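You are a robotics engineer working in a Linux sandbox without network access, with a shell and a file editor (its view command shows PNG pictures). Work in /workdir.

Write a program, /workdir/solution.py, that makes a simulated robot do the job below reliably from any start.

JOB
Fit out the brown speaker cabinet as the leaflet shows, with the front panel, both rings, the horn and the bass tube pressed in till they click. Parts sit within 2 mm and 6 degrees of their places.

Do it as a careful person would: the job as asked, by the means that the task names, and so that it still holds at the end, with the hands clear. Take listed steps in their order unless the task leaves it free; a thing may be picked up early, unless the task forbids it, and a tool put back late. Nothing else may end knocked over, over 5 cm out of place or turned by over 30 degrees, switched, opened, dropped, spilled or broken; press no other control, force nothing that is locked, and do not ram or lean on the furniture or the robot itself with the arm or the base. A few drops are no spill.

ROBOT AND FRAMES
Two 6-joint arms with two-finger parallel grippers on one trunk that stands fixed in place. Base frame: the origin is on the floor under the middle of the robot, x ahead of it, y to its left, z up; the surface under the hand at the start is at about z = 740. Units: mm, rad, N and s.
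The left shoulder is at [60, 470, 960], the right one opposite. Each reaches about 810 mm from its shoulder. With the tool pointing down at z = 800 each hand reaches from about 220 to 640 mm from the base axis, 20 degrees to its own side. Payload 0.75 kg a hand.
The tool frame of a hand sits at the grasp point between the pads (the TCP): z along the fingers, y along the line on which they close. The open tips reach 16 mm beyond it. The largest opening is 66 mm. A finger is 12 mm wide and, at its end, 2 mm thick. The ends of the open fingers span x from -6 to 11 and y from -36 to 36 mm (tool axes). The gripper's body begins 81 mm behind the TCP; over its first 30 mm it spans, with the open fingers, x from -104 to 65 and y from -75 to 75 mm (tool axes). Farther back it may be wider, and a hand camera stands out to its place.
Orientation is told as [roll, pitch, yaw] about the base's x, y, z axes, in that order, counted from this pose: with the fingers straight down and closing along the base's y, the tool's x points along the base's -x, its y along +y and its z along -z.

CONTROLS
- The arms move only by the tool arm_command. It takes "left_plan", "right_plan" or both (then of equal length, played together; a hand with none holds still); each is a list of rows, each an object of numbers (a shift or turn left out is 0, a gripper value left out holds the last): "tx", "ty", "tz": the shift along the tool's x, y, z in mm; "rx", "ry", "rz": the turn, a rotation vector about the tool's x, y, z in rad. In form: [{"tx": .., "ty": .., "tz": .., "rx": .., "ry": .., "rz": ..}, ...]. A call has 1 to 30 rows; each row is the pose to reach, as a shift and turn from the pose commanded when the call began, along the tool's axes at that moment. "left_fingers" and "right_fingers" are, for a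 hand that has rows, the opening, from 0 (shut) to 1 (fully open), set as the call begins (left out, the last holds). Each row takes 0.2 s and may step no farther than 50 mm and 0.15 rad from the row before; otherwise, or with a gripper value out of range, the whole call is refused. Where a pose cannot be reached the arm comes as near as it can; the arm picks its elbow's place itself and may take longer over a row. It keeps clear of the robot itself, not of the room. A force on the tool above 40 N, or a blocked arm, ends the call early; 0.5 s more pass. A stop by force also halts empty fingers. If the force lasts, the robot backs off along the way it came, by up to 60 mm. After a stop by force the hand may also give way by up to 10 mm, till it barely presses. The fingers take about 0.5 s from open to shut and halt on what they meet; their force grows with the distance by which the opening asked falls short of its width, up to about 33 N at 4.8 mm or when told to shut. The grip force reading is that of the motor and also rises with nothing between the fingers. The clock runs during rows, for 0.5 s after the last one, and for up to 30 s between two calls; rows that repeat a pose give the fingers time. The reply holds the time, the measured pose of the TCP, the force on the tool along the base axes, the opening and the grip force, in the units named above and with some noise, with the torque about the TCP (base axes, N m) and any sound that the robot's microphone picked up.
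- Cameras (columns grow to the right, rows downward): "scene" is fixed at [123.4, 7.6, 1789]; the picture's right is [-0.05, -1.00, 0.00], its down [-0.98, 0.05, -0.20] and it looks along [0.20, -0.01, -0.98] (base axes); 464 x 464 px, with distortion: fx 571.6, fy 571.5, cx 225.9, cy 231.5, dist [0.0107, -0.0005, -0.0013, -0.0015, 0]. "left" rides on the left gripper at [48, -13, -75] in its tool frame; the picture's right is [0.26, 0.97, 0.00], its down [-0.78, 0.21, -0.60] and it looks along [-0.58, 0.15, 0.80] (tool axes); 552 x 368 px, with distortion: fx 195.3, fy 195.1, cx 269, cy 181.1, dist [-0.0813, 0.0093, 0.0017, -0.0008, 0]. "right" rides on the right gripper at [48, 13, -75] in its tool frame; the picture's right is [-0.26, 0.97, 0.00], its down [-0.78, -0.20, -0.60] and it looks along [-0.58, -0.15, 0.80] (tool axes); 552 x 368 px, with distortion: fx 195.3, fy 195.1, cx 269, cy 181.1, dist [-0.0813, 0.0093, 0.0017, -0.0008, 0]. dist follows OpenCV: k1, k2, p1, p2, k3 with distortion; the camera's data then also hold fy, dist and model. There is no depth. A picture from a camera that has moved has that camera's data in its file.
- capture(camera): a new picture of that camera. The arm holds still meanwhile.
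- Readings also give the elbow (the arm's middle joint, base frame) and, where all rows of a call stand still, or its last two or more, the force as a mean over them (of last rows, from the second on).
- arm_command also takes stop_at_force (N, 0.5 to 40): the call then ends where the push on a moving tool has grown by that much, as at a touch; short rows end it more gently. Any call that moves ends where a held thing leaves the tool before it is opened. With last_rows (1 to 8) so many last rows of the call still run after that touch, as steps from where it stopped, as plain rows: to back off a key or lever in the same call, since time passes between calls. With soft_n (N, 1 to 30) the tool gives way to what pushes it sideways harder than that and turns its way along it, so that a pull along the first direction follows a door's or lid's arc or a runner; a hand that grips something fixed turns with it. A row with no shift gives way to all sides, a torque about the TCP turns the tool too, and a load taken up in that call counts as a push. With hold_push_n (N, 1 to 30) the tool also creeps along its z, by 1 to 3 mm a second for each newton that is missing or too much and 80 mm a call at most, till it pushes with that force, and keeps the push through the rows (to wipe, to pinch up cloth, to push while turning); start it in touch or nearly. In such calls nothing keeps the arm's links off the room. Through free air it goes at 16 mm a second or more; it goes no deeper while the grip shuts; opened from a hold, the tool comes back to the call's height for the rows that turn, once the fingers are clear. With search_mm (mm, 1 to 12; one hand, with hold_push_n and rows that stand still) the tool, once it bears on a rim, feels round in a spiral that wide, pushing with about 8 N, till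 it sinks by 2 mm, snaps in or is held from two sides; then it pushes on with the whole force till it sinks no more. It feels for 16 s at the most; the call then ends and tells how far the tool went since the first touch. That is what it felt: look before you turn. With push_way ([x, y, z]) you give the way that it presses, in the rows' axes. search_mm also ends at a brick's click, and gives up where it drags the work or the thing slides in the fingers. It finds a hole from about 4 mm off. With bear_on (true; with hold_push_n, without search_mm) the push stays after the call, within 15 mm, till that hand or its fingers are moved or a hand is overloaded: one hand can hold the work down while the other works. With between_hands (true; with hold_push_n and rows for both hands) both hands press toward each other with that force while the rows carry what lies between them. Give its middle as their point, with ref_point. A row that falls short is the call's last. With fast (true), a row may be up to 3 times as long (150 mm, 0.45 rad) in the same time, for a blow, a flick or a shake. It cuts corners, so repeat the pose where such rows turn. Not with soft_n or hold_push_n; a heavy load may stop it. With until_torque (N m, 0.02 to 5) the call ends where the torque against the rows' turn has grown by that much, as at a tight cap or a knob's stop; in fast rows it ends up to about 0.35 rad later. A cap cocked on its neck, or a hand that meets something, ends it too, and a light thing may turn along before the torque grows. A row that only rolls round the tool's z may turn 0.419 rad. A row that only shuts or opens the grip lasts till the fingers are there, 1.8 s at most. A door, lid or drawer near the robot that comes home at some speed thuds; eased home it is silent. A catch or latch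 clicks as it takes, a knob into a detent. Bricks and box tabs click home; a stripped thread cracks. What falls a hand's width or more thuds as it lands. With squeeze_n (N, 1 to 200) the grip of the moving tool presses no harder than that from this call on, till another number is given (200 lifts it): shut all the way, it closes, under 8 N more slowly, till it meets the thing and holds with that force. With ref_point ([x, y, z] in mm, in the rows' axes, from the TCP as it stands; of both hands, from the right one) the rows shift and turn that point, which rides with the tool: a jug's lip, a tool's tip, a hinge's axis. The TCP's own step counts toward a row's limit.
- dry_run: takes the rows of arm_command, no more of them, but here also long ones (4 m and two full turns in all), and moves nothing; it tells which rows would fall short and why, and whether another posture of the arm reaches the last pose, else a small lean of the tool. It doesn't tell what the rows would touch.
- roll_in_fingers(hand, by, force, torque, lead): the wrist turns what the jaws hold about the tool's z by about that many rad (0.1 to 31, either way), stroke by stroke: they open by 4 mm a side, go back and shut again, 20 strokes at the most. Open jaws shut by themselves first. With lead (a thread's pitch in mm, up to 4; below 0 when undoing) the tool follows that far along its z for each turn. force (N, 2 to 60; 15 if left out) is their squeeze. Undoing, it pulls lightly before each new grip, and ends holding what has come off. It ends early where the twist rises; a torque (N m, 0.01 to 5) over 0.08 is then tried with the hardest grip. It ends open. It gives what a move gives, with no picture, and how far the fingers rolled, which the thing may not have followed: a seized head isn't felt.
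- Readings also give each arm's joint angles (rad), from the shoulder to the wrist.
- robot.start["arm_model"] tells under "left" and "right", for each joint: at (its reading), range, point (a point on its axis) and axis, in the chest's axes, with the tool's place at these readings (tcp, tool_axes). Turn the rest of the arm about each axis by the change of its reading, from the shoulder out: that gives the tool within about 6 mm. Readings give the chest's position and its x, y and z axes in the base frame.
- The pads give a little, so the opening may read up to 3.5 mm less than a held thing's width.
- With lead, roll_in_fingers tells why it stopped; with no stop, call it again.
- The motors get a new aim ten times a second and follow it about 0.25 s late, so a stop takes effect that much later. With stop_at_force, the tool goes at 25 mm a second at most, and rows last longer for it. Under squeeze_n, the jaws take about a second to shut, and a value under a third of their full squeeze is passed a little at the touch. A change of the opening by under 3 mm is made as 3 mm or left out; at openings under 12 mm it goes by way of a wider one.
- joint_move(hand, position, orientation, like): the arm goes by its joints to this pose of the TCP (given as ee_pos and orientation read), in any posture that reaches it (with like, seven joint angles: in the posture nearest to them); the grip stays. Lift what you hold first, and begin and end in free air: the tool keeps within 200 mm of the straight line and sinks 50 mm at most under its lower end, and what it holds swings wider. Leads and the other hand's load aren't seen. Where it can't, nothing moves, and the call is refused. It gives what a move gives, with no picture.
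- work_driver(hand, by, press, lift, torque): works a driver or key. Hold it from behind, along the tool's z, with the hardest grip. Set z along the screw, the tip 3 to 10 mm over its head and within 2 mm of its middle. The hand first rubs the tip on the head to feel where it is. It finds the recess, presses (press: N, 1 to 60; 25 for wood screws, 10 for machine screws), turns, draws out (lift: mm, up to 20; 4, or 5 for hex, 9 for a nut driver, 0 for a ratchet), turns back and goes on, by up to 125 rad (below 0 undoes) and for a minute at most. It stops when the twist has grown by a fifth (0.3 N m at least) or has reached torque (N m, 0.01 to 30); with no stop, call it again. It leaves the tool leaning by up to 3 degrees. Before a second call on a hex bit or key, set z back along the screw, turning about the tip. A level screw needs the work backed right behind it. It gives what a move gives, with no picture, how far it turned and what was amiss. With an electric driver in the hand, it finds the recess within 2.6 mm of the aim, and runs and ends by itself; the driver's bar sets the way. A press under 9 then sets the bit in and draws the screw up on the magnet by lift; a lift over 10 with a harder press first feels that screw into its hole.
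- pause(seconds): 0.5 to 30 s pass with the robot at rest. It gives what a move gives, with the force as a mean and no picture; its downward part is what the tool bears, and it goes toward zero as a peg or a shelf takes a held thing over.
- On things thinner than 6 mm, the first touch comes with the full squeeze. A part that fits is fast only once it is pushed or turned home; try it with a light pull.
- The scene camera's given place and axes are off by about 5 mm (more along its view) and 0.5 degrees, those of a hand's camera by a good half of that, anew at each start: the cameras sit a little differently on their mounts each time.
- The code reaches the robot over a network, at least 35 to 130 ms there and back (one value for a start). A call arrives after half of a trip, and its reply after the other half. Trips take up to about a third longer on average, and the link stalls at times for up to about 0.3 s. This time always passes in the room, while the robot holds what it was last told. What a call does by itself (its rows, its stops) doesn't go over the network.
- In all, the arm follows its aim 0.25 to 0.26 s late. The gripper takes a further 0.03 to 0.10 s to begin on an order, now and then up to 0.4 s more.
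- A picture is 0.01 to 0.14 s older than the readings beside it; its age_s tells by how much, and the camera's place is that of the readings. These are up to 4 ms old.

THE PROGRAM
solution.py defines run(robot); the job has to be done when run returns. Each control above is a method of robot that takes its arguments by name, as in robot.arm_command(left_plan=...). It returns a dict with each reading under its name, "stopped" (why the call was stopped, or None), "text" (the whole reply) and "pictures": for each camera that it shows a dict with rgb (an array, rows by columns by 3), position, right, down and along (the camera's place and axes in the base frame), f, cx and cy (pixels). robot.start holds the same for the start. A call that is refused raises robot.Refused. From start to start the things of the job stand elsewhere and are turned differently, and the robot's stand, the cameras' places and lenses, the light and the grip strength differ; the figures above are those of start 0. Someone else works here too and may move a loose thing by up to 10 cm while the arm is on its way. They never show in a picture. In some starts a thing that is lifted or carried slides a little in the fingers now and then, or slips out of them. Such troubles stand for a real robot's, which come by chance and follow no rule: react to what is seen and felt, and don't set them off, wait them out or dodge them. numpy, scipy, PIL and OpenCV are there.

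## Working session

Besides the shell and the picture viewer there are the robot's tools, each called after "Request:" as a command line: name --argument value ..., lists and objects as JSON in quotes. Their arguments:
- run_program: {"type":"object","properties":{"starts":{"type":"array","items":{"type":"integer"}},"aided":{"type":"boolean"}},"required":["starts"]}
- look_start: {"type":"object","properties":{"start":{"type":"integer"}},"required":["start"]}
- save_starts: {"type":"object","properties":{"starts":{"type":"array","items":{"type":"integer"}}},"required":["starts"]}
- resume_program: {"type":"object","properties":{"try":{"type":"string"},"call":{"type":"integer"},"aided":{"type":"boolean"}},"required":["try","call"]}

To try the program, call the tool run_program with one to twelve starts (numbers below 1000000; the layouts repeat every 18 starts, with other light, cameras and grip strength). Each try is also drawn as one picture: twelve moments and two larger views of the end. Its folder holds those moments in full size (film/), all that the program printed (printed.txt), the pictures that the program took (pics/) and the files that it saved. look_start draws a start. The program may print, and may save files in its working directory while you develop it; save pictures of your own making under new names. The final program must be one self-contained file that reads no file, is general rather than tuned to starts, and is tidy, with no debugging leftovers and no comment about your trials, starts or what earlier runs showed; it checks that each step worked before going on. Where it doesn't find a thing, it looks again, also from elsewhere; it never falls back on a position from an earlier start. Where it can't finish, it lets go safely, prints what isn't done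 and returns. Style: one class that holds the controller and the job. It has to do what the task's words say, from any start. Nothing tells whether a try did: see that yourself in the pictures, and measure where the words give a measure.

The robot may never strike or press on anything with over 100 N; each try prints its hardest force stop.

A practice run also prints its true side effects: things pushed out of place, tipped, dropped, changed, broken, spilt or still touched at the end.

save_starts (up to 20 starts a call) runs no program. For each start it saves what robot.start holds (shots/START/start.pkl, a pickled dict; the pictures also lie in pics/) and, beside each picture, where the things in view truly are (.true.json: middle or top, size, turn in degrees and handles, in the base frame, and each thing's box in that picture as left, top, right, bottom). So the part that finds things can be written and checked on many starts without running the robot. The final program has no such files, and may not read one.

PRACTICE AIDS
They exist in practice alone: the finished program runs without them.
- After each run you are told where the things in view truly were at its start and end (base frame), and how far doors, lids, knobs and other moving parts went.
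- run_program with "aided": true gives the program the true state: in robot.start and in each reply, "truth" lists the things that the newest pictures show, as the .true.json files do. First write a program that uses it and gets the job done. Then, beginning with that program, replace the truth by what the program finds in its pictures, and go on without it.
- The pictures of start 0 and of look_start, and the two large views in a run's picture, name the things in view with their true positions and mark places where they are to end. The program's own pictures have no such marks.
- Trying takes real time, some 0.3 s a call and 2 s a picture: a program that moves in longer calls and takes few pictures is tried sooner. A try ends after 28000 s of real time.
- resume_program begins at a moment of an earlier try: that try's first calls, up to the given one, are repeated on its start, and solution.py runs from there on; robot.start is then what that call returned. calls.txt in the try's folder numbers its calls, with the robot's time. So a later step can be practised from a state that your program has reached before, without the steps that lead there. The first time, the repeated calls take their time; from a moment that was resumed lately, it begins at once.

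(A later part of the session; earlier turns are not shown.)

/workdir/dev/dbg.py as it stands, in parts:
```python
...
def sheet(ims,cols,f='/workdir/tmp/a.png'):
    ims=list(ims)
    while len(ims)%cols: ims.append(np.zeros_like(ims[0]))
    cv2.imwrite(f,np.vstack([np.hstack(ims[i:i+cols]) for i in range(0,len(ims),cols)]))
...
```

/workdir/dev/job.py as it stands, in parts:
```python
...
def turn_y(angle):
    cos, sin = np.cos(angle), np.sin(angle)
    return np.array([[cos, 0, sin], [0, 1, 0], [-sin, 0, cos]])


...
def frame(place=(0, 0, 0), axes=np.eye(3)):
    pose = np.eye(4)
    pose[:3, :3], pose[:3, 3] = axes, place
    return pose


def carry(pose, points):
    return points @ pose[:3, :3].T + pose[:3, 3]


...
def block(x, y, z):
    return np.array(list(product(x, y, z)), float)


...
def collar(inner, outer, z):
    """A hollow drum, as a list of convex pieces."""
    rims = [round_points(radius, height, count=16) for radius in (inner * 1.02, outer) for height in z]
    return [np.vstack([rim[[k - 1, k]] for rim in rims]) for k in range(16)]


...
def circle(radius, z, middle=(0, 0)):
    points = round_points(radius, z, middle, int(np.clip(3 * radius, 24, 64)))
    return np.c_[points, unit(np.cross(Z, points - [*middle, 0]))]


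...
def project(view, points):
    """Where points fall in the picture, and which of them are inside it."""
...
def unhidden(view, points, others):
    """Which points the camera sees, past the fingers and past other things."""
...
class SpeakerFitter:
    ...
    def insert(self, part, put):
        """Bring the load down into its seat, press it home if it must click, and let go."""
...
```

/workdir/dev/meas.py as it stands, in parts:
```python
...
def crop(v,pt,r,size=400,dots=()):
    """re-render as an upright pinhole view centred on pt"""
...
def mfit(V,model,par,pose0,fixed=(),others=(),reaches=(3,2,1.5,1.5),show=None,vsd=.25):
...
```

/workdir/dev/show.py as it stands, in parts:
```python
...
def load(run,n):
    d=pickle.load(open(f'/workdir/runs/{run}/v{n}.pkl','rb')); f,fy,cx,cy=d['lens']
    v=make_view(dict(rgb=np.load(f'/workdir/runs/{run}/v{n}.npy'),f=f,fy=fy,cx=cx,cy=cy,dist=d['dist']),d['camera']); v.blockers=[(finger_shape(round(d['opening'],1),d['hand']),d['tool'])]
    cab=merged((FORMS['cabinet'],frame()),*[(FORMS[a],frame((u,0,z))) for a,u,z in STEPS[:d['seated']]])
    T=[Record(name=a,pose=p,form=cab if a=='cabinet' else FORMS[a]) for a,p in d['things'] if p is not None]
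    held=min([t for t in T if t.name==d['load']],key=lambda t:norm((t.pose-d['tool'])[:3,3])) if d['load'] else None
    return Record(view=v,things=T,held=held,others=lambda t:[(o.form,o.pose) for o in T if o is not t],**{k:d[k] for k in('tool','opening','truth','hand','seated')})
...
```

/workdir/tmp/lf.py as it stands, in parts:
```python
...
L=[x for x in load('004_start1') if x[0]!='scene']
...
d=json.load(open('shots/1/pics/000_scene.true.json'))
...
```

```bash
cd /workdir; cat runs/032_start36/printed.txt | cut -c1-260; ls runs/032_start36 | head -80; cat dev/dbg.py dev/show.py dev/vs.py
```

```text
 463   691s STATE 7 woofer real 0 cpu 1
 463   691s plan woofer 5.9 right w52 tilt 18 drop 4 seat (0s)
 467   700s   sight woofer  q0.86 n158 [-0.5 0.3 1.4][-0.0 -0.0 0.0] T[290.0 -226.0 756.0] y-108.0 t0 z[740.0, 771.0]
 478   710s   lower left 0.2 calls 4 miss [0.2 0.3 -0.2][0.1 -0.0 -0.1] F [0.6 -1.5 0.9]
 479   711s   shut w50.2 32.9
 481   713s   load  q0.83 q0.84 [-0.2 -0.1 -0.1][0.1 0.0 -0.0] w50.2 T[293.0 -223.0 786.0] y-108.0 t1 z[769.0, 802.0]
 484   722s   load  q0.81 q0.81 [0.0 -0.1 -0.3][0.1 0.1 -0.0] w50.2 T[450.0 20.0 851.0] y-6.0 t1 z[835.0, 868.0]
 493   730s   sight cabinet  q0.60 n204 [0.3 1.3 -1.2][0.8 -0.1 -0.0] T[386.0 14.0 771.0] y-82.0 t0 z[740.0, 802.0]
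 493   730s   load  q0.83 q0.84 [0.2 0.0 -0.5][-0.0 0.2 0.0] w50.2 T[449.0 22.0 819.0] y-5.0 t1 z[802.0, 835.0]
 502   737s   sight cabinet  q0.54 n186 [-0.1 -1.1 0.8][-0.7 0.4 -0.0] T[386.0 14.0 771.0] y-82.0 t0 z[740.0, 802.0]
 502   737s   load  q0.80 q0.81 [0.3 0.1 -0.6][-0.0 0.3 0.0] w50.2 T[451.0 25.0 821.0] y-5.0 t1 z[805.0, 837.0]
 506   741s   lined up 21 [0.4 -0.2 -0.6][-0.9 1.1 0.0] F [3.5 4.7 -1.4]
 509   743s   lower left -1.2 calls 3 miss [-0.5 0.3 1.2][-0.2 0.3 0.2] F [-4.7 -5.3 0.0]
 512   747s   seated q0.75 n162 [0.6 -0.4 0.5][-0.1 0.2 -0.0]
 512   747s STATE 8 horn real 51 cpu 3
 512   747s plan horn 2.3 left w39 tilt 6 drop 0 seat (0s)
 529   776s   lower left -2.1 calls 4 miss [0.7 -0.3 2.1][-0.1 0.0 -0.1] F [-1.2 0.0 1.6]
 530   778s   shut w37.6 32.7
 532   780s   load  q0.62 q0.63 [-0.6 0.2 -0.4][0.6 0.4 -0.1] w37.6 T[470.0 110.0 767.0] y-95.0 t0 z[759.0, 774.0]
 534   785s   load  q0.63 q0.66 [-0.4 0.3 -0.6][-0.3 1.1 0.0] w37.6 T[400.0 16.0 862.0] y-52.0 t1 z[855.0, 869.0]
 542   792s   load  q0.60 q0.62 [-0.5 0.2 -0.5][0.3 0.3 -0.0] w37.6 T[400.0 18.0 835.0] y-52.0 t2 z[827.0, 842.0]
 550   799s   load  q0.65 q0.66 [-0.6 0.2 -0.4][0.1 -0.1 -0.0] w37.6 T[401.0 18.0 835.0] y-52.0 t1 z[827.0, 842.0]
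 559   806s   load  q0.64 q0.67 [-0.5 0.2 -0.6][0.3 0.2 -0.0] w37.6 T[401.0 16.0 834.0] y-52.0 t0 z[827.0, 841.0]
 567   813s   load  q0.65 q0.65 [-0.5 0.2 -0.5][0.1 0.5 -0.0] w37.6 T[401.0 17.0 835.0] y-52.0 t1 z[827.0, 842.0]
 571   818s   lined up 36 [-1.1 2.3 -18.0][0.3 0.1 -0.2] F [-4.5 4.7 0.6]
 581   826s   lower left 1.4 calls 10 miss [-0.9 1.3 -1.4][0.2 0.1 0.1] F [-1.7 0.2 9.5]
[583]  heard: snap
 584   829s   press True [-0.5 0.2 -1.2][0.1 -0.1 -0.1] [-2.1 2.2 12.5]z830.1 [-0.6 0.1 18.1]z829.1 [0.4 -0.1 2.4]z828.9
 587   832s   sight cabinet  q0.72 n403 [1.2 -0.4 -0.1][0.3 0.0 0.1] T[387.0 14.0 771.0] y-82.0 t0 z[740.0, 802.0]
 587   832s   seated q0.91 n131 [-0.6 -0.1 0.5][0.2 -0.2 -0.0]
 587   832s STATE 9 ring real 131 cpu 6
 587   832s plan ring 2.2 left w59 tilt 0 drop 0 seat (0s)
 587   832s plan ring 2.3 left w59 tilt 0 drop 0 seat (0s)
 599   846s   lower left -0.1 calls 3 miss [-0.4 -0.0 0.1][0.3 0.2 -0.1] F [-0.5 -0.5 1.6]
 600   848s   shut w57.8 33.4
 602   850s   load SLID q0.55 q0.64 [0.5 0.4 -0.3][-0.3 -0.2 0.0] w57.8 T[307.0 115.0 774.0] y-148.0 t0 z[768.0, 779.0]
 604   854s   load  q0.59 q0.59 [0.1 -0.1 -0.1][-0.0 0.3 -0.0] w57.8 T[350.0 10.0 850.0] y-118.0 t0 z[845.0, 855.0]
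 609   858s   sight cabinet  q0.68 n492 [-0.6 1.2 -0.2][0.2 0.2 -0.0] T[387.0 14.0 771.0] y-82.0 t0 z[740.0, 802.0]
 609   858s   load  q0.54 q0.57 [-0.1 0.1 -0.1][1.2 0.3 -0.0] w57.8 T[351.0 8.0 833.0] y-118.0 t0 z[828.0, 838.0]
 612   862s   lined up 7 [-0.4 -0.2 0.4][-0.1 0.1 -0.2] F [-0.6 0.8 0.6]
 618   867s   lower left 1.9 calls 6 miss [-0.3 1.0 -1.9][0.1 0.4 -0.2] F [-1.6 2.6 6.2]
[622]  heard: snap
 623   873s   press True [0.1 0.4 -3.6][-0.1 0.0 0.1] [1.6 -0.4 11.9]z830.4 [-1.0 1.2 16.5]z830.3 [-0.2 1.7 20.3]z830.3 [0.3 -1.5 25.6]z827.1 [0.2 -2.5 2.3]z827.0
 626   876s   seated q0.65 n146 [0.1 -0.3 0.9][0.2 -0.3 0.0]
 626   876s STATE 10 ring real 174 cpu 9
 626   876s plan ring 2.9 left w59 tilt 12 drop 0 seat (0s)
 639   892s   lower left -1.0 calls 3 miss [1.4 -0.9 1.0][-0.1 -0.4 -0.1] F [0.0 0.8 1.6]
 640   893s   shut w57.8 32.9
 642   895s   load  q0.63 q0.66 [-0.8 0.3 -0.2][-0.2 -0.1 0.0] w57.8 T[395.0 106.0 770.0] y-85.0 t0 z[765.0, 775.0]
 645   901s   load  q0.65 q0.68 [-0.6 0.3 -0.3][-0.5 0.2 0.1] w57.8 T[448.0 24.0 851.0] y-32.0 t1 z[845.0, 857.0]
 649   904s   load  q0.59 q0.62 [-0.6 0.3 -0.4][-0.4 0.3 0.1] w57.8 T[451.0 22.0 832.0] y-32.0 t0 z[827.0, 837.0]
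 653   908s   lined up 7 [-0.3 -0.3 0.9][0.3 -0.1 0.2] F [-0.2 -0.8 1.0]
 657   912s   lower left 2.1 calls 4 miss [-0.7 0.2 -2.1][0.4 0.1 0.0] F [-1.2 1.6 10.8]
[661]  heard: snap
 662   917s   press True [-0.6 0.8 -1.9][0.2 -0.0 -0.2] [0.6 0.6 12.5]z830.7 [-1.2 -0.1 16.9]z830.7 [0.8 -2.9 20.7]z830.5 [-0.9 0.6 23.7]z829.0 [1.0 -1.7 0.8]z828.8
 665   920s   seated q0.64 n91 [0.8 0.7 0.4][-1.6 -0.0 0.0]
 665   920s STATE 11 tube real 217 cpu 11
 665   920s plan tube 12.1 left w32 tilt 34 drop 5 seat (5s)
 680   949s   lower left -0.8 calls 4 miss [-1.3 0.3 0.8][0.1 0.3 -0.1] F [-0.6 0.7 0.6]
 681   950s   shut w30.7 33.2
 683   952s   load SLID q0.44 q0.57 [-3.1 0.0 0.1][0.5 -2.6 0.3] w30.7 T[381.0 207.0 780.0] y141.0 t83 z[762.0, 798.0]
 687   965s   load  q0.68 q0.75 [0.4 -0.0 -0.2][-0.5 0.2 -0.3] w30.7 T[301.0 4.0 863.0] y-68.0 t4 z[840.0, 887.0]
 693   970s   load SLID q0.66 q0.79 [0.2 -0.0 -1.5][-0.3 -1.0 -0.2] w30.7 T[302.0 2.0 845.0] y-67.0 t4 z[822.0, 868.0]
 703   979s   load  q0.75 q0.77 [-1.2 -0.0 -1.4][-0.0 -2.4 -0.0] w30.7 T[300.0 3.0 845.0] y-67.0 t5 z[822.0, 868.0]
 707   982s   lined up 19 [0.1 -0.7 1.1][0.7 0.7 -1.0] F [3.6 -4.7 -2.3]
 710   985s   lower left 30.3 calls 3 miss [-2.4 1.4 -30.3][0.5 -0.1 0.1] F [-3.7 9.1 8.6]
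Trying again: the tube catches on its way in.
 711   987s plan tube 8.0 left w32 tilt 34 drop 5 seat (1s)
 713   990s   load SLID q0.69 q0.84 [1.1 -0.0 -0.3][-0.4 1.7 -0.3] w30.7 T[299.0 0.0 868.0] y-68.0 t9 z[843.0, 892.0]
 718   994s   load SLID q0.62 q0.77 [1.2 0.1 2.6][1.0 3.1 0.7] w30.7 T[300.0 0.0 844.0] y-68.0 t8 z[820.0, 868.0]
 721   997s   lined up 7 [-0.2 0.4 -0.4][-0.5 -0.1 0.3] F [-3.9 3.9 0.0]
 730  1005s   lower left -0.5 calls 9 miss [-0.3 -0.5 0.5][0.2 -0.0 -0.1] F [1.9 2.0 1.9]
 736  1012s   press False [-1.4 0.1 -2.4][-0.6 0.6 0.1] [0.5 -0.8 6.5]z820.4 [2.6 -1.6 16.4]z820.0 [1.5 0.2 18.9]z820.0 [1.7 -0.9 27.0]z819.9 [-0.7 1.1 30.9]z819.9 [1.3 -0.4 1.8]z819.9
 739  1015s   seated q0.83 n47 [-0.2 -0.0 2.6][0.2 -0.7 -0.0]
 739  1015s STATE end real 316 cpu 19
 742  1026s pictures 125 real 322 cpu 19
calls.pkl
calls.txt
film
film.png
pics
printed.txt
solution.py
state_463.pkl
state_512.pkl
state_587.pkl
state_626.pkl
state_665.pkl
state_739.pkl
v467.npy
v467.pkl
v469.npy
v469.pkl
v481.npy
v481.pkl
v484.npy
v484.pkl
v493.npy
v493.pkl
v502.npy
v502.pkl
v512.npy
v512.pkl
v518.npy
v518.pkl
v520.npy
v520.pkl
v532.npy
v532.pkl
v534.npy
v534.pkl
v542.npy
v542.pkl
v550.npy
v550.pkl
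v559.npy
v559.pkl
v567.npy
v567.pkl
v587.npy
v587.pkl
v590.npy
v590.pkl
v592.npy
v592.pkl
v602.npy
v602.pkl
v604.npy
v604.pkl
v609.npy
v609.pkl
v626.npy
v626.pkl
v629.npy
v629.pkl
v631.npy
v631.pkl
v642.npy
v642.pkl
v645.npy
v645.pkl
v649.npy
v649.pkl
v665.npy
v665.pkl
v670.npy
v670.pkl
v672.npy
v672.pkl
v683.npy
v683.pkl
v687.npy
v687.pkl
v693.npy
v693.pkl
v703.npy
import pickle,json,glob,time
from job import *
np.set_printoptions(precision=2,suppress=True,linewidth=200)
def campose(c): return frame(c['position'],Rotation.from_matrix(np.c_[c['right'],c['down'],c['along']]).as_matrix())
def toolof(r,h): return frame(r[h+'_ee_pos'],Rotation.from_euler('xyz',r[h+'_orientation']).as_matrix()@STRAIGHT_DOWN)
def overlay(view,items,size=560,pad=14,whole=False):
    """items: (form,pose,others)"""
    D=[]
    for form,pose,others in items:
        e,p=features(view,form,pose,others); D.append(project(view,carry(pose,e[:,:3]))[0])
    A=np.vstack(D)
    if whole or not len(A): lo=np.zeros(2); hi=np.array(view.image.shape[1::-1])
    else: lo=A.min(0)-pad;hi=A.max(0)+pad
    sc=size/max(hi-lo); M=np.array([[sc,0,-lo[0]*sc],[0,sc,-lo[1]*sc]])
    im=cv2.warpAffine((255*np.clip(view.image[:,:,::-1]/235.,0,1)**.7).astype(np.uint8),M,(size,size),flags=cv2.INTER_CUBIC)
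    for d,col in zip(D,[(0,255,0),(255,0,255),(255,255,0),(0,0,255),(0,160,255)]*9):
        for u in d: cv2.circle(im,tuple(np.round((u-lo)*sc*16).astype(int)),12,col,-1,cv2.LINE_AA,4)
    return im
def label(im,t): cv2.putText(im,t,(4,14),0,.45,(0,0,0),3); cv2.putText(im,t,(4,14),0,.45,(0,255,255),1); return im
def sheet(ims,cols,f='/workdir/tmp/a.png'):
    ims=list(ims)
    while len(ims)%cols: ims.append(np.zeros_like(ims[0]))
    cv2.imwrite(f,np.vstack([np.hstack(ims[i:i+cols]) for i in range(0,len(ims),cols)]))
def truth(s):
    T={}
    for c in('scene','left','right'):
        for t in json.load(open(f'/workdir/shots/{s}/pics/000_{c}.true.json'))['things']: T[(t['name'],tuple(t['centre']))]=t
    return list(T.values())
def start(s): return pickle.load(open(f'/workdir/shots/{s}/start.pkl','rb'))
class Spy:
    """logs every call"""
    def __init__(s,robot): s._r=robot; s.start=robot.start; s.Refused=robot.Refused; s.calls=[]; s.base=0
    def __getattr__(s,name):
        def f(**kw):
            try: r=getattr(s._r,name)(**kw)
            except s.Refused as e: print('REFUSED',name,e); s.calls.append((name,kw,dict(text=str(e)))); raise
            s.calls.append((name,kw,{k:v for k,v in r.items() if k!='pictures'}))
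            if name in('arm_command','joint_move'):
                x=[l for l in r['text'].split('\n') if not l.startswith(('left_','right_','clock','chest','left joints','right joints'))]
                if x or r['stopped']: print(f"[{len(s.calls)+s.base}]",r['stopped'] or '',' | '.join(x)[:300])
            return r
        return f
LYING=frame([0,0,13.6],turn_y(84*DEGREE))@frame([0,0,-22])
def true_things(T):
    """(name,pose) in my frames; board/tube heading ambiguous"""
    out=[]
    for t in T:
        n=t['name']; key={'brown speaker cabinet':'cabinet','green crossover board':'board','foam block':'foam','cabinet brace':'brace','woofer':'woofer','tweeter':'tweeter','grey front panel':'panel','silver trim ring':'ring','red tweeter horn':'horn','black bass tube':'tube','speaker leaflet':'leaflet','brace stand':'stand'}.get(n)
        if not key: continue
        P=frame([*t['centre'][:2],740],turn_z((t['yaw']+90)*DEGREE))
        if key=='brace': P=shifted(P,5*Z)
        if key=='leaflet': P=P@frame([-64.6,0,0])
        if key=='tube': P=P@frame(axes=turn_z(np.pi))@LYING
        out.append((key,P))
    return out
def scene_view(s,pic=None):
    pic=pic or start(s)['pictures']['scene']; v=make_view(pic,campose(pic)); C=dict(true_things(truth(s)))['cabinet']
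    f=find(v,FORMS['cabinet'],C,spread([9,9,5],[.3,.3,.7])); v.camera=C@inv(frame(f.pose[:3,3],turn_z(heading(f.pose))))@v.camera; return v

def layout(s,_c={}):
    """all true things of a layout, merged over the saved starts"""
    T={}
    for k in [k for k in list(range(18))+list(range(100,139)) if k%18==s%18]:
        for t in truth(k):
            if not any(n==t['name'] and norm(np.subtract(c,t['centre']))<5 for n,c in T): T[(t['name'],tuple(t['centre']))]=t
    return list(T.values())
from dbg import *
import sys
def load(run,n):
    d=pickle.load(open(f'/workdir/runs/{run}/v{n}.pkl','rb')); f,fy,cx,cy=d['lens']
    v=make_view(dict(rgb=np.load(f'/workdir/runs/{run}/v{n}.npy'),f=f,fy=fy,cx=cx,cy=cy,dist=d['dist']),d['camera']); v.blockers=[(finger_shape(round(d['opening'],1),d['hand']),d['tool'])]
    cab=merged((FORMS['cabinet'],frame()),*[(FORMS[a],frame((u,0,z))) for a,u,z in STEPS[:d['seated']]])
    T=[Record(name=a,pose=p,form=cab if a=='cabinet' else FORMS[a]) for a,p in d['things'] if p is not None]
    held=min([t for t in T if t.name==d['load']],key=lambda t:norm((t.pose-d['tool'])[:3,3])) if d['load'] else None
    return Record(view=v,things=T,held=held,others=lambda t:[(o.form,o.pose) for o in T if o is not t],**{k:d[k] for k in('tool','opening','truth','hand','seated')})
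def zoom(v,centre,r,size=500,items=()):
    c=project(v,centre)[0]; r=r*v.lens[0]/norm(centre-v.camera[:3,3]); lo=c-r; sc=size/(2*r)
    im=cv2.warpAffine((255*np.clip(v.image[:,:,::-1]/235.,0,1)**.65).astype(np.uint8),np.array([[sc,0,-lo[0]*sc],[0,sc,-lo[1]*sc]]),(size,size),flags=cv2.INTER_CUBIC)
    for (form,pose,others),col in zip(items,[(0,255,0),(255,0,255),(255,255,0)]*4):
        e,p=features(v,form,pose,others)
        for u in project(v,carry(pose,e[:,:3]))[0]: cv2.circle(im,tuple(np.round((u-lo)*sc*16).astype(int)),14,col,-1,cv2.LINE_AA,4)
    return im
if __name__=='__main__':
    ims=[]; R=float(os.environ.get('R',60)) if (os:=__import__('os')) else 0
    for a in sys.argv[1:]:
        if 'start' in a: run=a; continue
        raw=a.endswith('r'); n=int(a.rstrip('r')); d=load(run,n); cab=d.things[0]
        items=[] if raw else [(t.form,t.pose,d.others(t)) for t in ([d.held] if d.held else [])+[cab]]
        ims.append(label(zoom(d.view,carry(d.tool,np.array([0,0,28.])),R,460,items),f'{run[4:]} {n}'))
    sheet(ims,min(len(ims),3)); print('drawn')
"""views of runs, with the camera put in the cabinet's frame"""
from show import *
from meas import crop,mfit
import re
def cabviews(runs,test,refit=True):
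    out=[]
    for run in runs:
        for f in sorted(glob.glob(f'/workdir/runs/{run}/v*.pkl'),key=lambda f:int(re.findall(r'v(\d+)\.pkl',f)[0])):
            n=int(re.findall(r'v(\d+)\.pkl',f)[0]); raw=pickle.load(open(f,'rb')); raw=Record(**raw,n=n,dist_=norm(raw['camera'][:3,3]-raw['things'][0][1][:3,3]))
            if not test(raw): continue
            d=load(run,n); cab=d.things[0]; v=d.view; P=cab.pose
            if refit:
                r=find(v,cab.form,levelled(P),spread([3,3,2],[.5,.5,1.5]),d.others(cab))
                if not r or r.quality<.45 or r.count<150: continue
                P=r.pose; v.q=r.quality; v.count=r.count
            v.camera=inv(P)@v.camera; v.blockers=[(a,inv(P)@b) for a,b in v.blockers+([(d.held.form,d.held.pose)] if d.held else [])]; v.n=n; v.run=run; v.seated=d.seated; v.cab=cab.form; out.append(v)
    return out
```

View /workdir/start0/pics/000_scene.png

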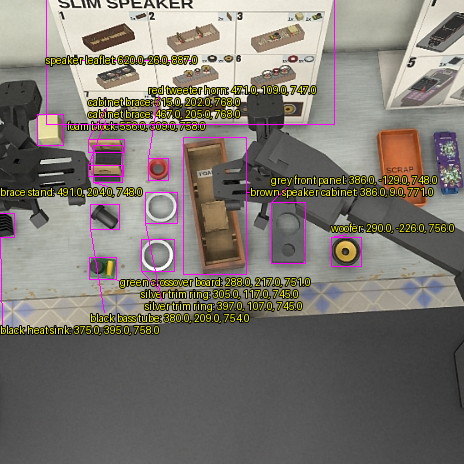

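```bash
cd /workdir; ls -lt tmp | head -60; ls runs/002_start1/pics runs/004_start1/pics runs/006_start10/pics | head -120
```

```text
total 334524
-rw-r--r-- 1 agent agent        73 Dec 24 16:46 cfg.json
-rw-r--r-- 1 agent agent    994736 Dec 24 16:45 a.png
-rw-r--r-- 1 agent agent       954 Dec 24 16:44 n2.py
-rw-r--r-- 1 agent agent 332301270 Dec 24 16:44 nest.pkl
-rw-r--r-- 1 agent agent       635 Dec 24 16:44 n1.py
-rw-r--r-- 1 agent agent      1795 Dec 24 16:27 e7.py
-rw-r--r-- 1 agent agent       480 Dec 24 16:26 ik4.py
-rw-r--r-- 1 agent agent       888 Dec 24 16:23 e6.py
-rw-r--r-- 1 agent agent      1324 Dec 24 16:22 ik3.py
-rw-r--r-- 1 agent agent      1484 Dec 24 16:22 ik2.py
-rw-r--r-- 1 agent agent      1064 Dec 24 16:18 e5.py
-rw-r--r-- 1 agent agent       658 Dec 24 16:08 e4.py
-rw-r--r-- 1 agent agent      1215 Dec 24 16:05 e3.py
-rw-r--r-- 1 agent agent      1712 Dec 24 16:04 ik1.py
-rw-r--r-- 1 agent agent       874 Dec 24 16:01 e2.py
-rw-r--r-- 1 agent agent      1951 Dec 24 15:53 c6.py
-rw-r--r-- 1 agent agent      1210 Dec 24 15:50 e1.py
-rw-r--r-- 1 agent agent       646 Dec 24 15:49 c5.py
-rw-r--r-- 1 agent agent    253068 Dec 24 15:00 col.pkl
-rw-r--r-- 1 agent agent      1089 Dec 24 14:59 col.py
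-rw-r--r-- 1 agent agent      1358 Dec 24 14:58 p3.py
-rw-r--r-- 1 agent agent      3017 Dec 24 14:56 p2.py
-rw-r--r-- 1 agent agent      2498 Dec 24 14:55 p1.py
-rw-r--r-- 1 agent agent   2842514 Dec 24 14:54 b.png
-rw-r--r-- 1 agent agent       210 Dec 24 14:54 v1.py
-rw-r--r-- 1 agent agent       664 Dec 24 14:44 k5.py
-rw-r--r-- 1 agent agent       619 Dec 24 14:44 k4.py
-rw-r--r-- 1 agent agent       220 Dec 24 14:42 k3.py
-rw-r--r-- 1 agent agent       562 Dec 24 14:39 s4.py
-rw-r--r-- 1 agent agent       646 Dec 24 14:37 k2.py
-rw-r--r-- 1 agent agent       743 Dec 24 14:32 r2.py
-rw-r--r-- 1 agent agent       790 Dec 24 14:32 r1.py
-rw-r--r-- 1 agent agent       907 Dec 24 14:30 t1.py
-rw-r--r-- 1 agent agent      2160 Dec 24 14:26 f2.py
-rw-r--r-- 1 agent agent     38048 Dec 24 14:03 j1.pkl
-rw-r--r-- 1 agent agent      2063 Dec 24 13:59 j1.py
-rw-r--r-- 1 agent agent       895 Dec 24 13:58 s3.py
-rw-r--r-- 1 agent agent       452 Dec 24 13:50 k1.py
-rw-r--r-- 1 agent agent      8122 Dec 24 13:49 poses10.pkl
-rw-r--r-- 1 agent agent       409 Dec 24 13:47 f1.py
-rw-r--r-- 1 agent agent       572 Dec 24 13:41 lf.py
-rw-r--r-- 1 agent agent      2449 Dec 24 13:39 c4.py
-rw-r--r-- 1 agent agent       592 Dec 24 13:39 c3.py
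-rw-r--r-- 1 agent agent      8122 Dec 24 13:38 cabposes10.pkl
-rw-r--r-- 1 agent agent      1692 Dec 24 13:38 c2.py
-rw-r--r-- 1 agent agent      2134 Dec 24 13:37 s2.py
-rw-r--r-- 1 agent agent     23956 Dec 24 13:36 sfm10.pkl
-rw-r--r-- 1 agent agent       410 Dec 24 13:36 s1.py
-rw-r--r-- 1 agent agent      8122 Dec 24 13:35 cabposes.pkl
-rw-r--r-- 1 agent agent      1926 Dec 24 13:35 cab1.py
-rw-r--r-- 1 agent agent       745 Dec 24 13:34 g.py
-rw-r--r-- 1 agent agent       862 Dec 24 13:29 kin.py
-rw-r--r-- 1 agent agent       512 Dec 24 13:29 dyn.py
-rw-r--r-- 1 agent agent       689 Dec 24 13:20 m.py
-rw-r--r-- 1 agent agent   2879790 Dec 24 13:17 scenes1.png
-rw-r--r-- 1 agent agent   2991424 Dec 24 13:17 scenes0.png
-rw-r--r-- 1 agent agent       374 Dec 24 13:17 mont.py
runs/002_start1/pics:
000_left.json
000_left.png
000_right.json
000_right.png
000_scene.json
000_scene.png

runs/004_start1/pics:
000_left.json
000_left.png
000_right.json
000_right.png
000_scene.json
000_scene.png
005_right.json
005_right.png
007_right.json
007_right.png
009_right.json
009_right.png
012_right.json
012_right.png
014_right.json
014_right.png
016_right.json
016_right.png
019_right.json
019_right.png
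021_right.json
021_right.png
023_right.json
023_right.png
027_right.json
027_right.png
029_right.json
029_right.png
031_right.json
031_right.png
034_right.json
034_right.png
036_right.json
036_right.png
038_right.json
038_right.png
041_right.json
041_right.png
044_right.json
044_right.png
048_right.json
048_right.png
052_right.json
052_right.png
055_right.json
055_right.png
059_right.json
059_right.png
062_right.json
062_right.png
067_right.json
067_right.png
071_right.json
071_right.png
074_right.json
074_right.png
082_left.json
082_left.png
085_left.json
085_left.png
089_left.json
089_left.png
092_left.json
092_left.png
096_left.json
096_left.png
100_left.json
100_left.png
103_left.json
103_left.png
107_left.json
107_left.png
110_scene.json
110_scene.png

runs/006_start10/pics:
000_left.json
000_left.png
000_right.json
000_right.png
000_scene.json
000_scene.png
005_right.json
005_right.png
007_right.json
007_right.png
009_right.json
009_right.png
011_right.json
011_right.png
014_right.json
014_right.png
017_left.json
017_left.png
019_left.json
019_left.png
022_left.json
022_left.png
024_left.json
024_left.png
026_left.json
026_left.png
030_right.json
030_right.png
032_right.json
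032_right.png
034_right.json
034_right.png
037_right.json
037_right.png
039_right.json
```

```bash
cd /workdir; rm tmp/nest.pkl; cat tmp/lf.py; cd dev; cat > ../tmp/lf2.py <<'E'
import sys; sys.path.insert(0,'/workdir/dev')
from show import *
import re
best=[]
for run in ['020_start36','020_start38','020_start40','020_start44','022_start36','031_start36','032_start36']:
    st=sorted(glob.glob(f'/workdir/runs/{run}/state_*.pkl'))[0]; L=pickle.load(open(st,'rb'))['leaflet'].pose
    sheet_=L@frame(axes=turn_y(LEAFLET_LEAN) @ [[0, 0, -1], [0, 1, 0], [1, 0, 0]])
    for f in glob.glob(f'/workdir/runs/{run}/v*.pkl'):
        n=int(re.findall(r'v(\d+)\.pkl',f)[0]); d=pickle.load(open(f,'rb'))
        v=Record(camera=d['camera'],lens=d['lens'],distortion=d['dist'],image=np.zeros((368,552,3)))
        P=carry(sheet_,block((170,230),(-70,-190),[0])); px,ins=project(v,P)
        if ins.all(): best.append((cv2.contourArea(cv2.convexHull(px.astype(np.float32))),run,n,sheet_))
best.sort(key=lambda b:-b[0]); print([(int(b[0]),b[1],b[2]) for b in best[:8]])
ims=[]
for a,run,n,S in best[:4]:
    v=load(run,n).view
    U,V=np.meshgrid(np.arange(-50,-210,-0.25),np.arange(260,140,-0.25)); P=carry(S,np.stack([V,U,0*U],-1)); px,_=project(v,P)
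    ims.append(np.clip(cv2.remap(v.image,px.astype(np.float32),None,cv2.INTER_CUBIC)[:,:,::-1]*1.1,0,255).astype(np.uint8))
sheet(ims,2); print('ok')
E
python3 ../tmp/lf2.py
```

```text
import sys; sys.path.insert(0,'/workdir/dev')
from pfit import *
L=[x for x in load('004_start1') if x[0]!='scene']
import json
d=json.load(open('shots/1/pics/000_scene.true.json'))
for t in d['things']: print(t['name'],t['centre'],t['size'],t['yaw'])
lf=[t for t in d['things'] if 'speaker leaf' in t['name']][0]
y=np.radians(lf['yaw']); u=np.array([np.cos(y),np.sin(y),0]); n=np.array([-u[1],u[0],0]); v=-(np.cos(.40)*np.array([0,0,1])+np.sin(.40)*n)
o=np.array(lf['centre'])
ims=[rect(L[i][1],o,u,v,(50,220),(-110,10),5,grid=0,gamma=.7) for i in(0,1,5,4)]
sheet(ims,2)
[(10024, '020_start36', 25), (4030, '020_start40', 64), (2220, '020_start44', 99), (1356, '032_start36', 670), (997, '020_start44', 79)]
ok
```

View /workdir/tmp/a.png

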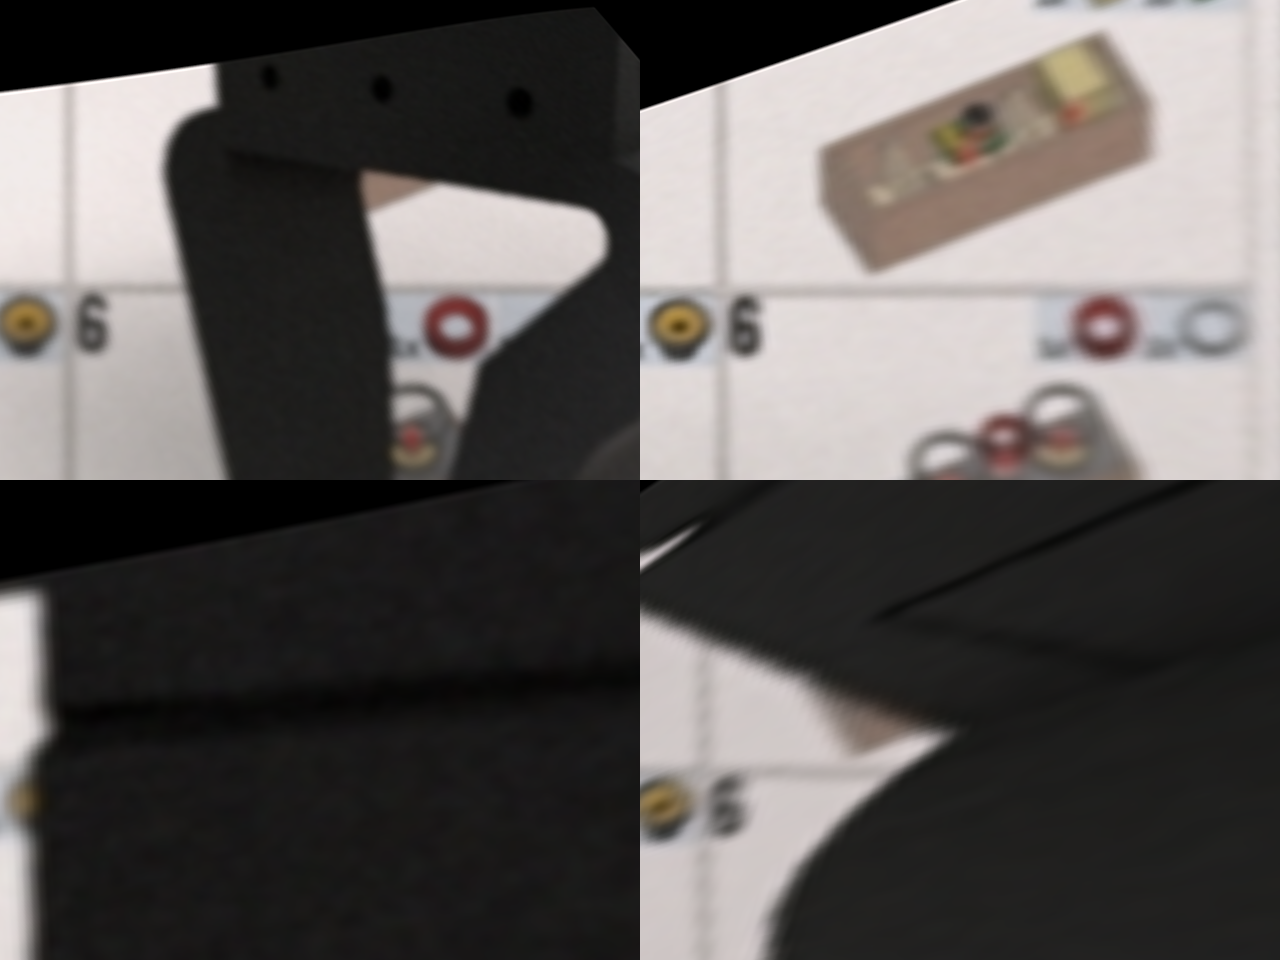

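```bash
cd /workdir/dev; R=55 python3 show.py 032_start36 672 683 687 703 718 739
```

```text
drawn
```

View /workdir/tmp/a.png

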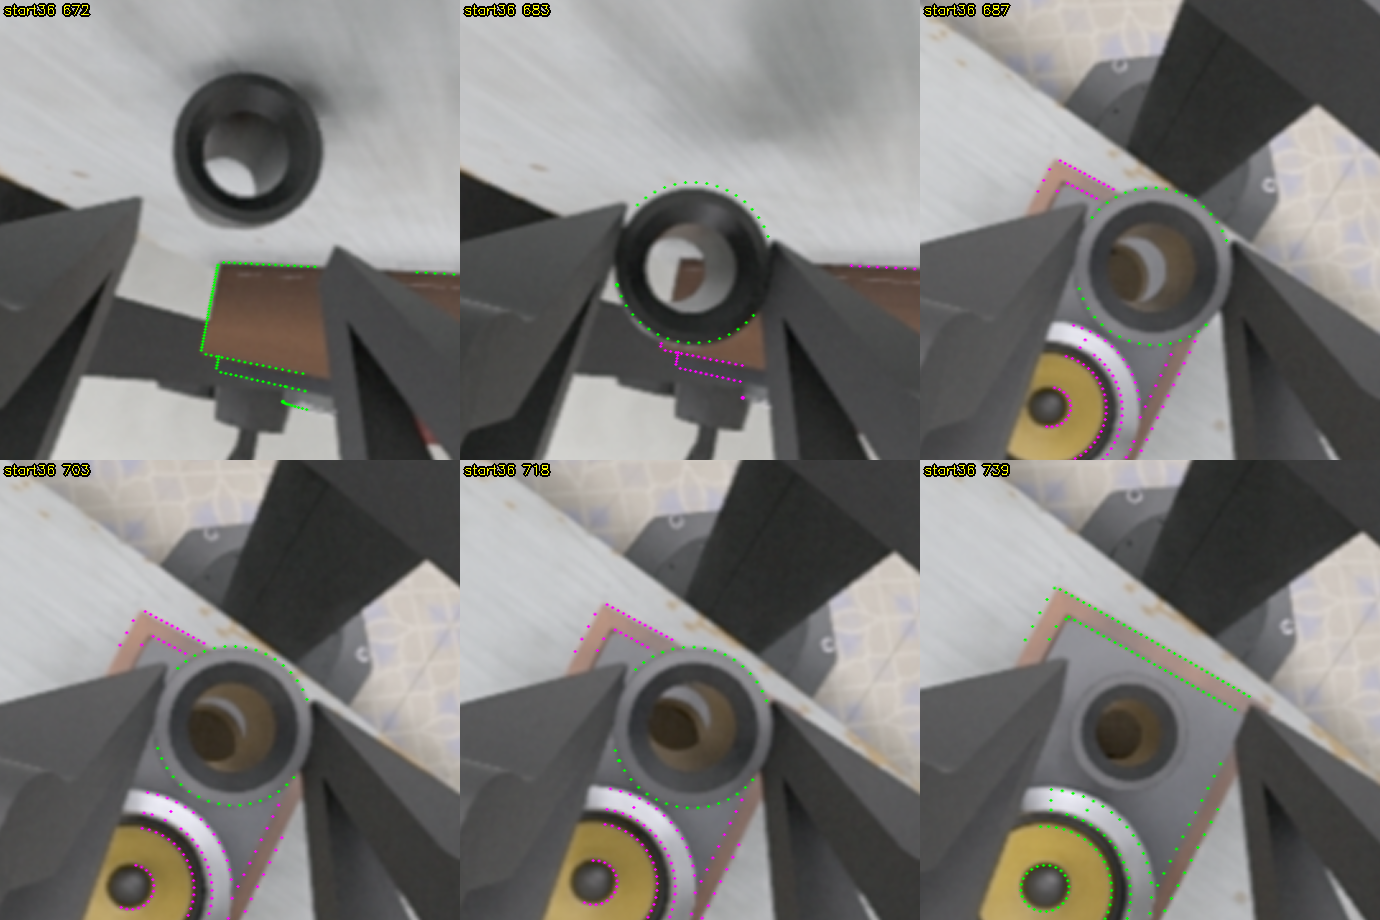

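```bash
cd /workdir/dev; cat meas.py; cat ../tmp/n2.py; cat t_plan.py
```

```text
from dbg import *
def views(run='016_start3'):
    L=pickle.load(open(f'/workdir/runs/{run}/log.pkl','rb')); out=[]
    for s in L['shots']:
        if s['hand']=='scene': continue
        rig=L['rig'][s['hand']]; tool=forward(rig,s['joints']); v=make_view(s['pic'],tool@rig.mount); v.blockers=[(finger_shape(round(s['opening'],1),s['hand']),tool)]; v.tag=s['tag']; v.hand=s['hand']; v.rgb=s['pic']['rgb']; out.append(v)
    return out
def crop(v,pt,r,size=400,dots=()):
    """re-render as an upright pinhole view centred on pt"""
    eye=v.camera[:3,3]; w=unit(pt-eye); u=unit(np.cross(w,Z)); d=np.cross(w,u); g=np.linspace(-r,r,size)
    P=pt+g[None,:,None]*u+g[:,None,None]*d
    im=cv2.remap(v.image[:,:,::-1].copy(),project(v,P)[0].astype(np.float32),None,cv2.INTER_CUBIC)
    im=(255*np.clip(im/225.,0,1)**.6).astype(np.uint8)
    for D,col in zip(dots,[(0,255,0),(255,0,255),(255,255,0)]*5):
        Q=D-eye; Q=Q*norm(pt-eye)/(Q@w)[:,None]; 
        for x,y in np.c_[Q@u,Q@d]: cv2.circle(im,(int((x+r)/(2*r)*(size-1)*16),int((y+r)/(2*r)*(size-1)*16)),10,col,-1,cv2.LINE_AA,4)
    return label(im,'%d deg %d'%(np.arcsin(-w[2])/DEGREE,norm(pt-eye)))
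POS=dict(woofer=(380,-250,16,34),tweeter=(289,-254,12,24),board=(363,205,10,36),block=(299,267,18,40),brace=(485,229,28,48),ring=(295,81,5,36),horn=(468,134,7,27),tube=(295,178,14,32),stand=(508,232,14,55),panel=(395,-135,8,110))
def mfit(V,model,par,pose0,fixed=(),others=(),reaches=(3,2,1.5,1.5),show=None,vsd=.25):
    par=dict(X=0,Y=0,Z=0,RX=0,RY=0,RZ=0)|par; names=[k for k in par if k not in fixed]; x0=np.array([par[k] for k in names],float); sh=np.zeros((len(V),3))
    par={k:v+(0 if k in fixed else .013+.003*i) for i,(k,v) in enumerate(par.items())}
    pose=lambda p: nudged(pose0,np.array([p[k] for k in('X','Y','Z','RX','RY','RZ')])*[1,1,1,DEGREE,DEGREE,DEGREE])
    def out(p,eye):
        s,e,r=model(Record(**p))[:3]; return Record(edges=e,rods=r)
    for reach in reaches:
        A=[];b=[];N=[];dots=[]; form=shape(*model(Record(**par))[:3])
        for i,v in enumerate(V):
            P=shifted(pose(par),sh[i]); eye=carry(inv(P),v.camera[:3,3]); E,num=outline(form,eye); ok=in_sight(v,form,P,E[:,:3],others); k=np.nonzero(ok)[0]
            px,_,n=project_edges(v,carry(P,E[k,:3]),E[k,3:]@P[:3,:3].T); D=px[:,None]-px
            cr=((norm(D,axis=2)<5)&(np.abs((D*n).sum(2))<1.8)&(num[k][:,None]>num[k])&(np.abs(n@n.T)>.8)).any(1) if len(k) else np.zeros(0,bool)
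            k,px,n=k[~cr],px[~cr],n[~cr]; dots.append(carry(P,E[k,:3]))
            if len(k)<3: continue
            d,f=edge_offsets(v,px,n,reach); k,px,n,d=k[f],px[f],n[f],d[f]; J=np.zeros((len(k),len(names)+3*len(V)))
            for j,q in enumerate(names):
                p2=dict(par); p2[q]+=1e-3; E2=outline(out(p2,eye),eye)[0]
                if len(E2)!=len(E): p2[q]-=2e-3; E2=2*E-outline(out(p2,eye),eye)[0]; p2=par
                J[:,j]=((project(v,carry(shifted(pose(p2),sh[i]),E2[k,:3]))[0]-px)*n).sum(1)/1e-3
            for j in range(3): J[:,len(names)+3*i+j]=((project(v,carry(P,E[k,:3])+.01*np.eye(3)[j])[0]-px)*n).sum(1)/.01
            A.append(J);b.append(d);N.append(num[k])
        A=np.vstack(A);b=np.concatenate(b);N=np.concatenate(N);x=np.zeros(A.shape[1]); cur=np.r_[np.array([par[k] for k in names])-x0,sh.ravel()]; pr=np.r_[[.05]*len(names),[1/vsd**2]*sh.size]
        for it in range(10):
            r=b-A@x; w=1/(1+(r/(reach*.3))**2)**2; H=A.T@(w[:,None]*A)+np.diag(pr); x=np.linalg.solve(H,A.T@(w*b)-pr*cur)
        for q,d in zip(names,x): par[q]+=d
        sh+=x[len(names):].reshape(-1,3)
    sd=np.sqrt(np.diag(inv(H)))*.5
    print(', '.join(f'{q}={par[q]:.2f}'+(f'±{s:.1f}' if s>.15 else '') for q,s in zip(names,sd)),'| view rms %.2f'%sh.std())
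    print('   '+' '.join(f'{k}:{(N==k).sum()}/{np.median(np.abs(r[N==k])):.2f}' for k in np.unique(N)))
    return par,pose(par),dots
import sys; sys.path.insert(0,'/workdir/dev')
from vs import *
V=pickle.load(open('/workdir/tmp/nest.pkl','rb'))
walls=shape(FORMS['cabinet'].solids[2:])
def model(p):
    e=[]
    for a,b in product((1,-1),(1,-1)):
        e+=[line((p.u+a*p.a,b*p.b,p.z),(p.u+a*p.a,b*15.5,p.z),1.),line((p.u+a*p.a,b*p.b,p.z),(p.u+a*19,b*p.b,p.z),1.)]
    for a in (1,-1):
        e+=[line((p.u+a*p.fa,-12,p.fz),(p.u+a*p.fa,12,p.fz)),line((p.u-15,a*p.fb,p.fz),(p.u+15,a*p.fb,p.fz))]
    return [block((-40,10),(-20,20),(0,16))],e,[]
for z in (16,18,20):
    par,P,dots=mfit(V,model,dict(u=-15,a=26.5,b=21.5,z=z,fa=27,fb=22,fz=z+5),frame(),fixed=('X','Y','Z','RX','RY','RZ'),others=[(walls,frame())],vsd=.15)
S=[]; o=sorted(range(len(V)),key=lambda i:norm(V[i].camera[:3,3]-[-15,0,18]))
for i in o:
    if all(norm(V[i].camera[:3,3]-V[j].camera[:3,3])>25 for j in S): S.append(i)
sheet([crop(V[i],np.array([-15,0,18.]),42,460,[dots[i]]) for i in S[:6]],3); print('drawn')
from dbg import *
import sys
from multiprocessing import Pool
class Fake: pass
def make(s):
    r=Fake(); r.start=start(s); d=SpeakerFitter(r); T=true_things(layout(s)); D=dict(T)
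    d.cabinet.pose=D['cabinet']; d.leaflet.pose=D.get('leaflet',frame([*{6:(655,-90),9:(610,-110),16:(655,-50),17:(555,-90)}.get(s,(0,0)),740]))
    d.things+=[thing(n,p) for n,p in T if n not in('cabinet','leaflet')]
    d.edge=[t['centre'][0] for t in layout(s) if 'heat' in t['name']][0]-132
    for a in d.arms: a.calibrated=True
    return d
def job(s):
    d=make(s); out=[]
    for name,u,z in STEPS:
        seat=frame((u,0,z)); t0=time.time(); parts=[t for t in d.things if t.name==name]
        plans=[d.plan(p,seat) for p in parts]; k=np.argmin([p.cost for p in plans]); part,p=parts[k],plans[k]; txt=name[:2]
        for leg in range(3):
            if p.cost==np.inf: txt+=' FAIL'; break
            tl=lambda P: np.arccos(-(P@p.take.grasp.tool)[2,2].clip(-1,1))/DEGREE
            txt+=f" {p.take.arm.hand[0]}{(str(round(tl(p.take.pose)))+'/' if name=='tube' else '')}{tl(p.put.pose):.0f}:{p.cost:.0f}"+(f'd{p.put.drop}' if p.put.drop>3 else '')
            if p.rest is None: break
            part.pose=p.put.pose; p=d.plan(part,seat)
        d.things=[t for t in d.things if t is not part]; d.cabinet.form=merged((d.cabinet.form,frame()),(part.form,seat)); out.append(txt+(f" ({time.time()-t0:.0f}s)" if time.time()-t0>5 else ''))
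    return f"{s:2d} "+'|'.join(out)
if __name__=='__main__':
    with Pool(2) as P:
        for r in P.imap(job,[int(a) for a in sys.argv[1:]] or range(18)): print(r,flush=True)
```

```bash
cd /workdir/dev; cat > ../tmp/tb.py <<'E'
import sys; sys.path.insert(0,'/workdir/dev')
from vs import *
run='032_start36'
def model(p):
    s=collar(p.b,11.55,(0.,36.3))+collar(p.f-.2,15.85,(36.3,43.9))
    e=[circle(p.R,p.H),circle(15.85,36.3),circle(p.f,p.H),circle(p.b,p.bz),circle(p.b2,0),circle(9.75,0)]
    return s,e,[rod(11.55,(2.9,36.3))]
# lying tube, views from survey and approach
V=[]
for r,ns in (('032_start36',(670,672)),):
    for n in ns:
        d=load(r,n); t=[t for t in d.things if t.name=='tube'][0]; V.append(d.view); P=t.pose
for f in sorted(glob.glob('/workdir/runs/0[23]*_start36/v*.pkl')):
    r=f.split('/')[-2]; n=int(re.findall(r'v(\d+)\.pkl',f)[0]); raw=pickle.load(open(f,'rb'))
    if raw['hand']=='left' and norm(raw['camera'][:3,3]-P[:3,3])<230 and n<665:
        d=load(r,n)
        if unhidden(d.view,carry(P,FORMS['tube'].corners),[(d.held.form,d.held.pose)] if d.held else []).mean()>.9: V.append(d.view); print(r,n)
print(len(V))
par,P2,dots=mfit(V,model,dict(R=15.85,H=43.9,f=13,b=9,bz=39,b2=9),P,fixed=('RX',),vsd=.6)
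sheet([crop(V[i],carry(P2,np.array([0,0,24.])),32,460,[dots[i]]) for i in range(min(6,len(V)))],3); print('drawn')
print((P2[:3,2]),np.arcsin(P2[2,2])/DEGREE)
E
python3 ../tmp/tb.py
```

```text
020_start36 58
020_start36 60
020_start36 70
022_start36 125
022_start36 139
031_start36 329
032_start36 590
032_start36 592
032_start36 602
11
X=-0.68, Y=-0.22, Z=0.14, RY=0.61, RZ=-0.08, R=15.88, H=44.12, f=13.09, b=9.16, bz=40.14, b2=9.41 | view rms 0.17
   0:406/0.13 1:251/0.18 2:193/0.18 3:150/0.13 4:126/0.15 6:228/0.46 7:224/0.11
drawn
[0.64 0.77 0.1 ] 5.513768809446604
```

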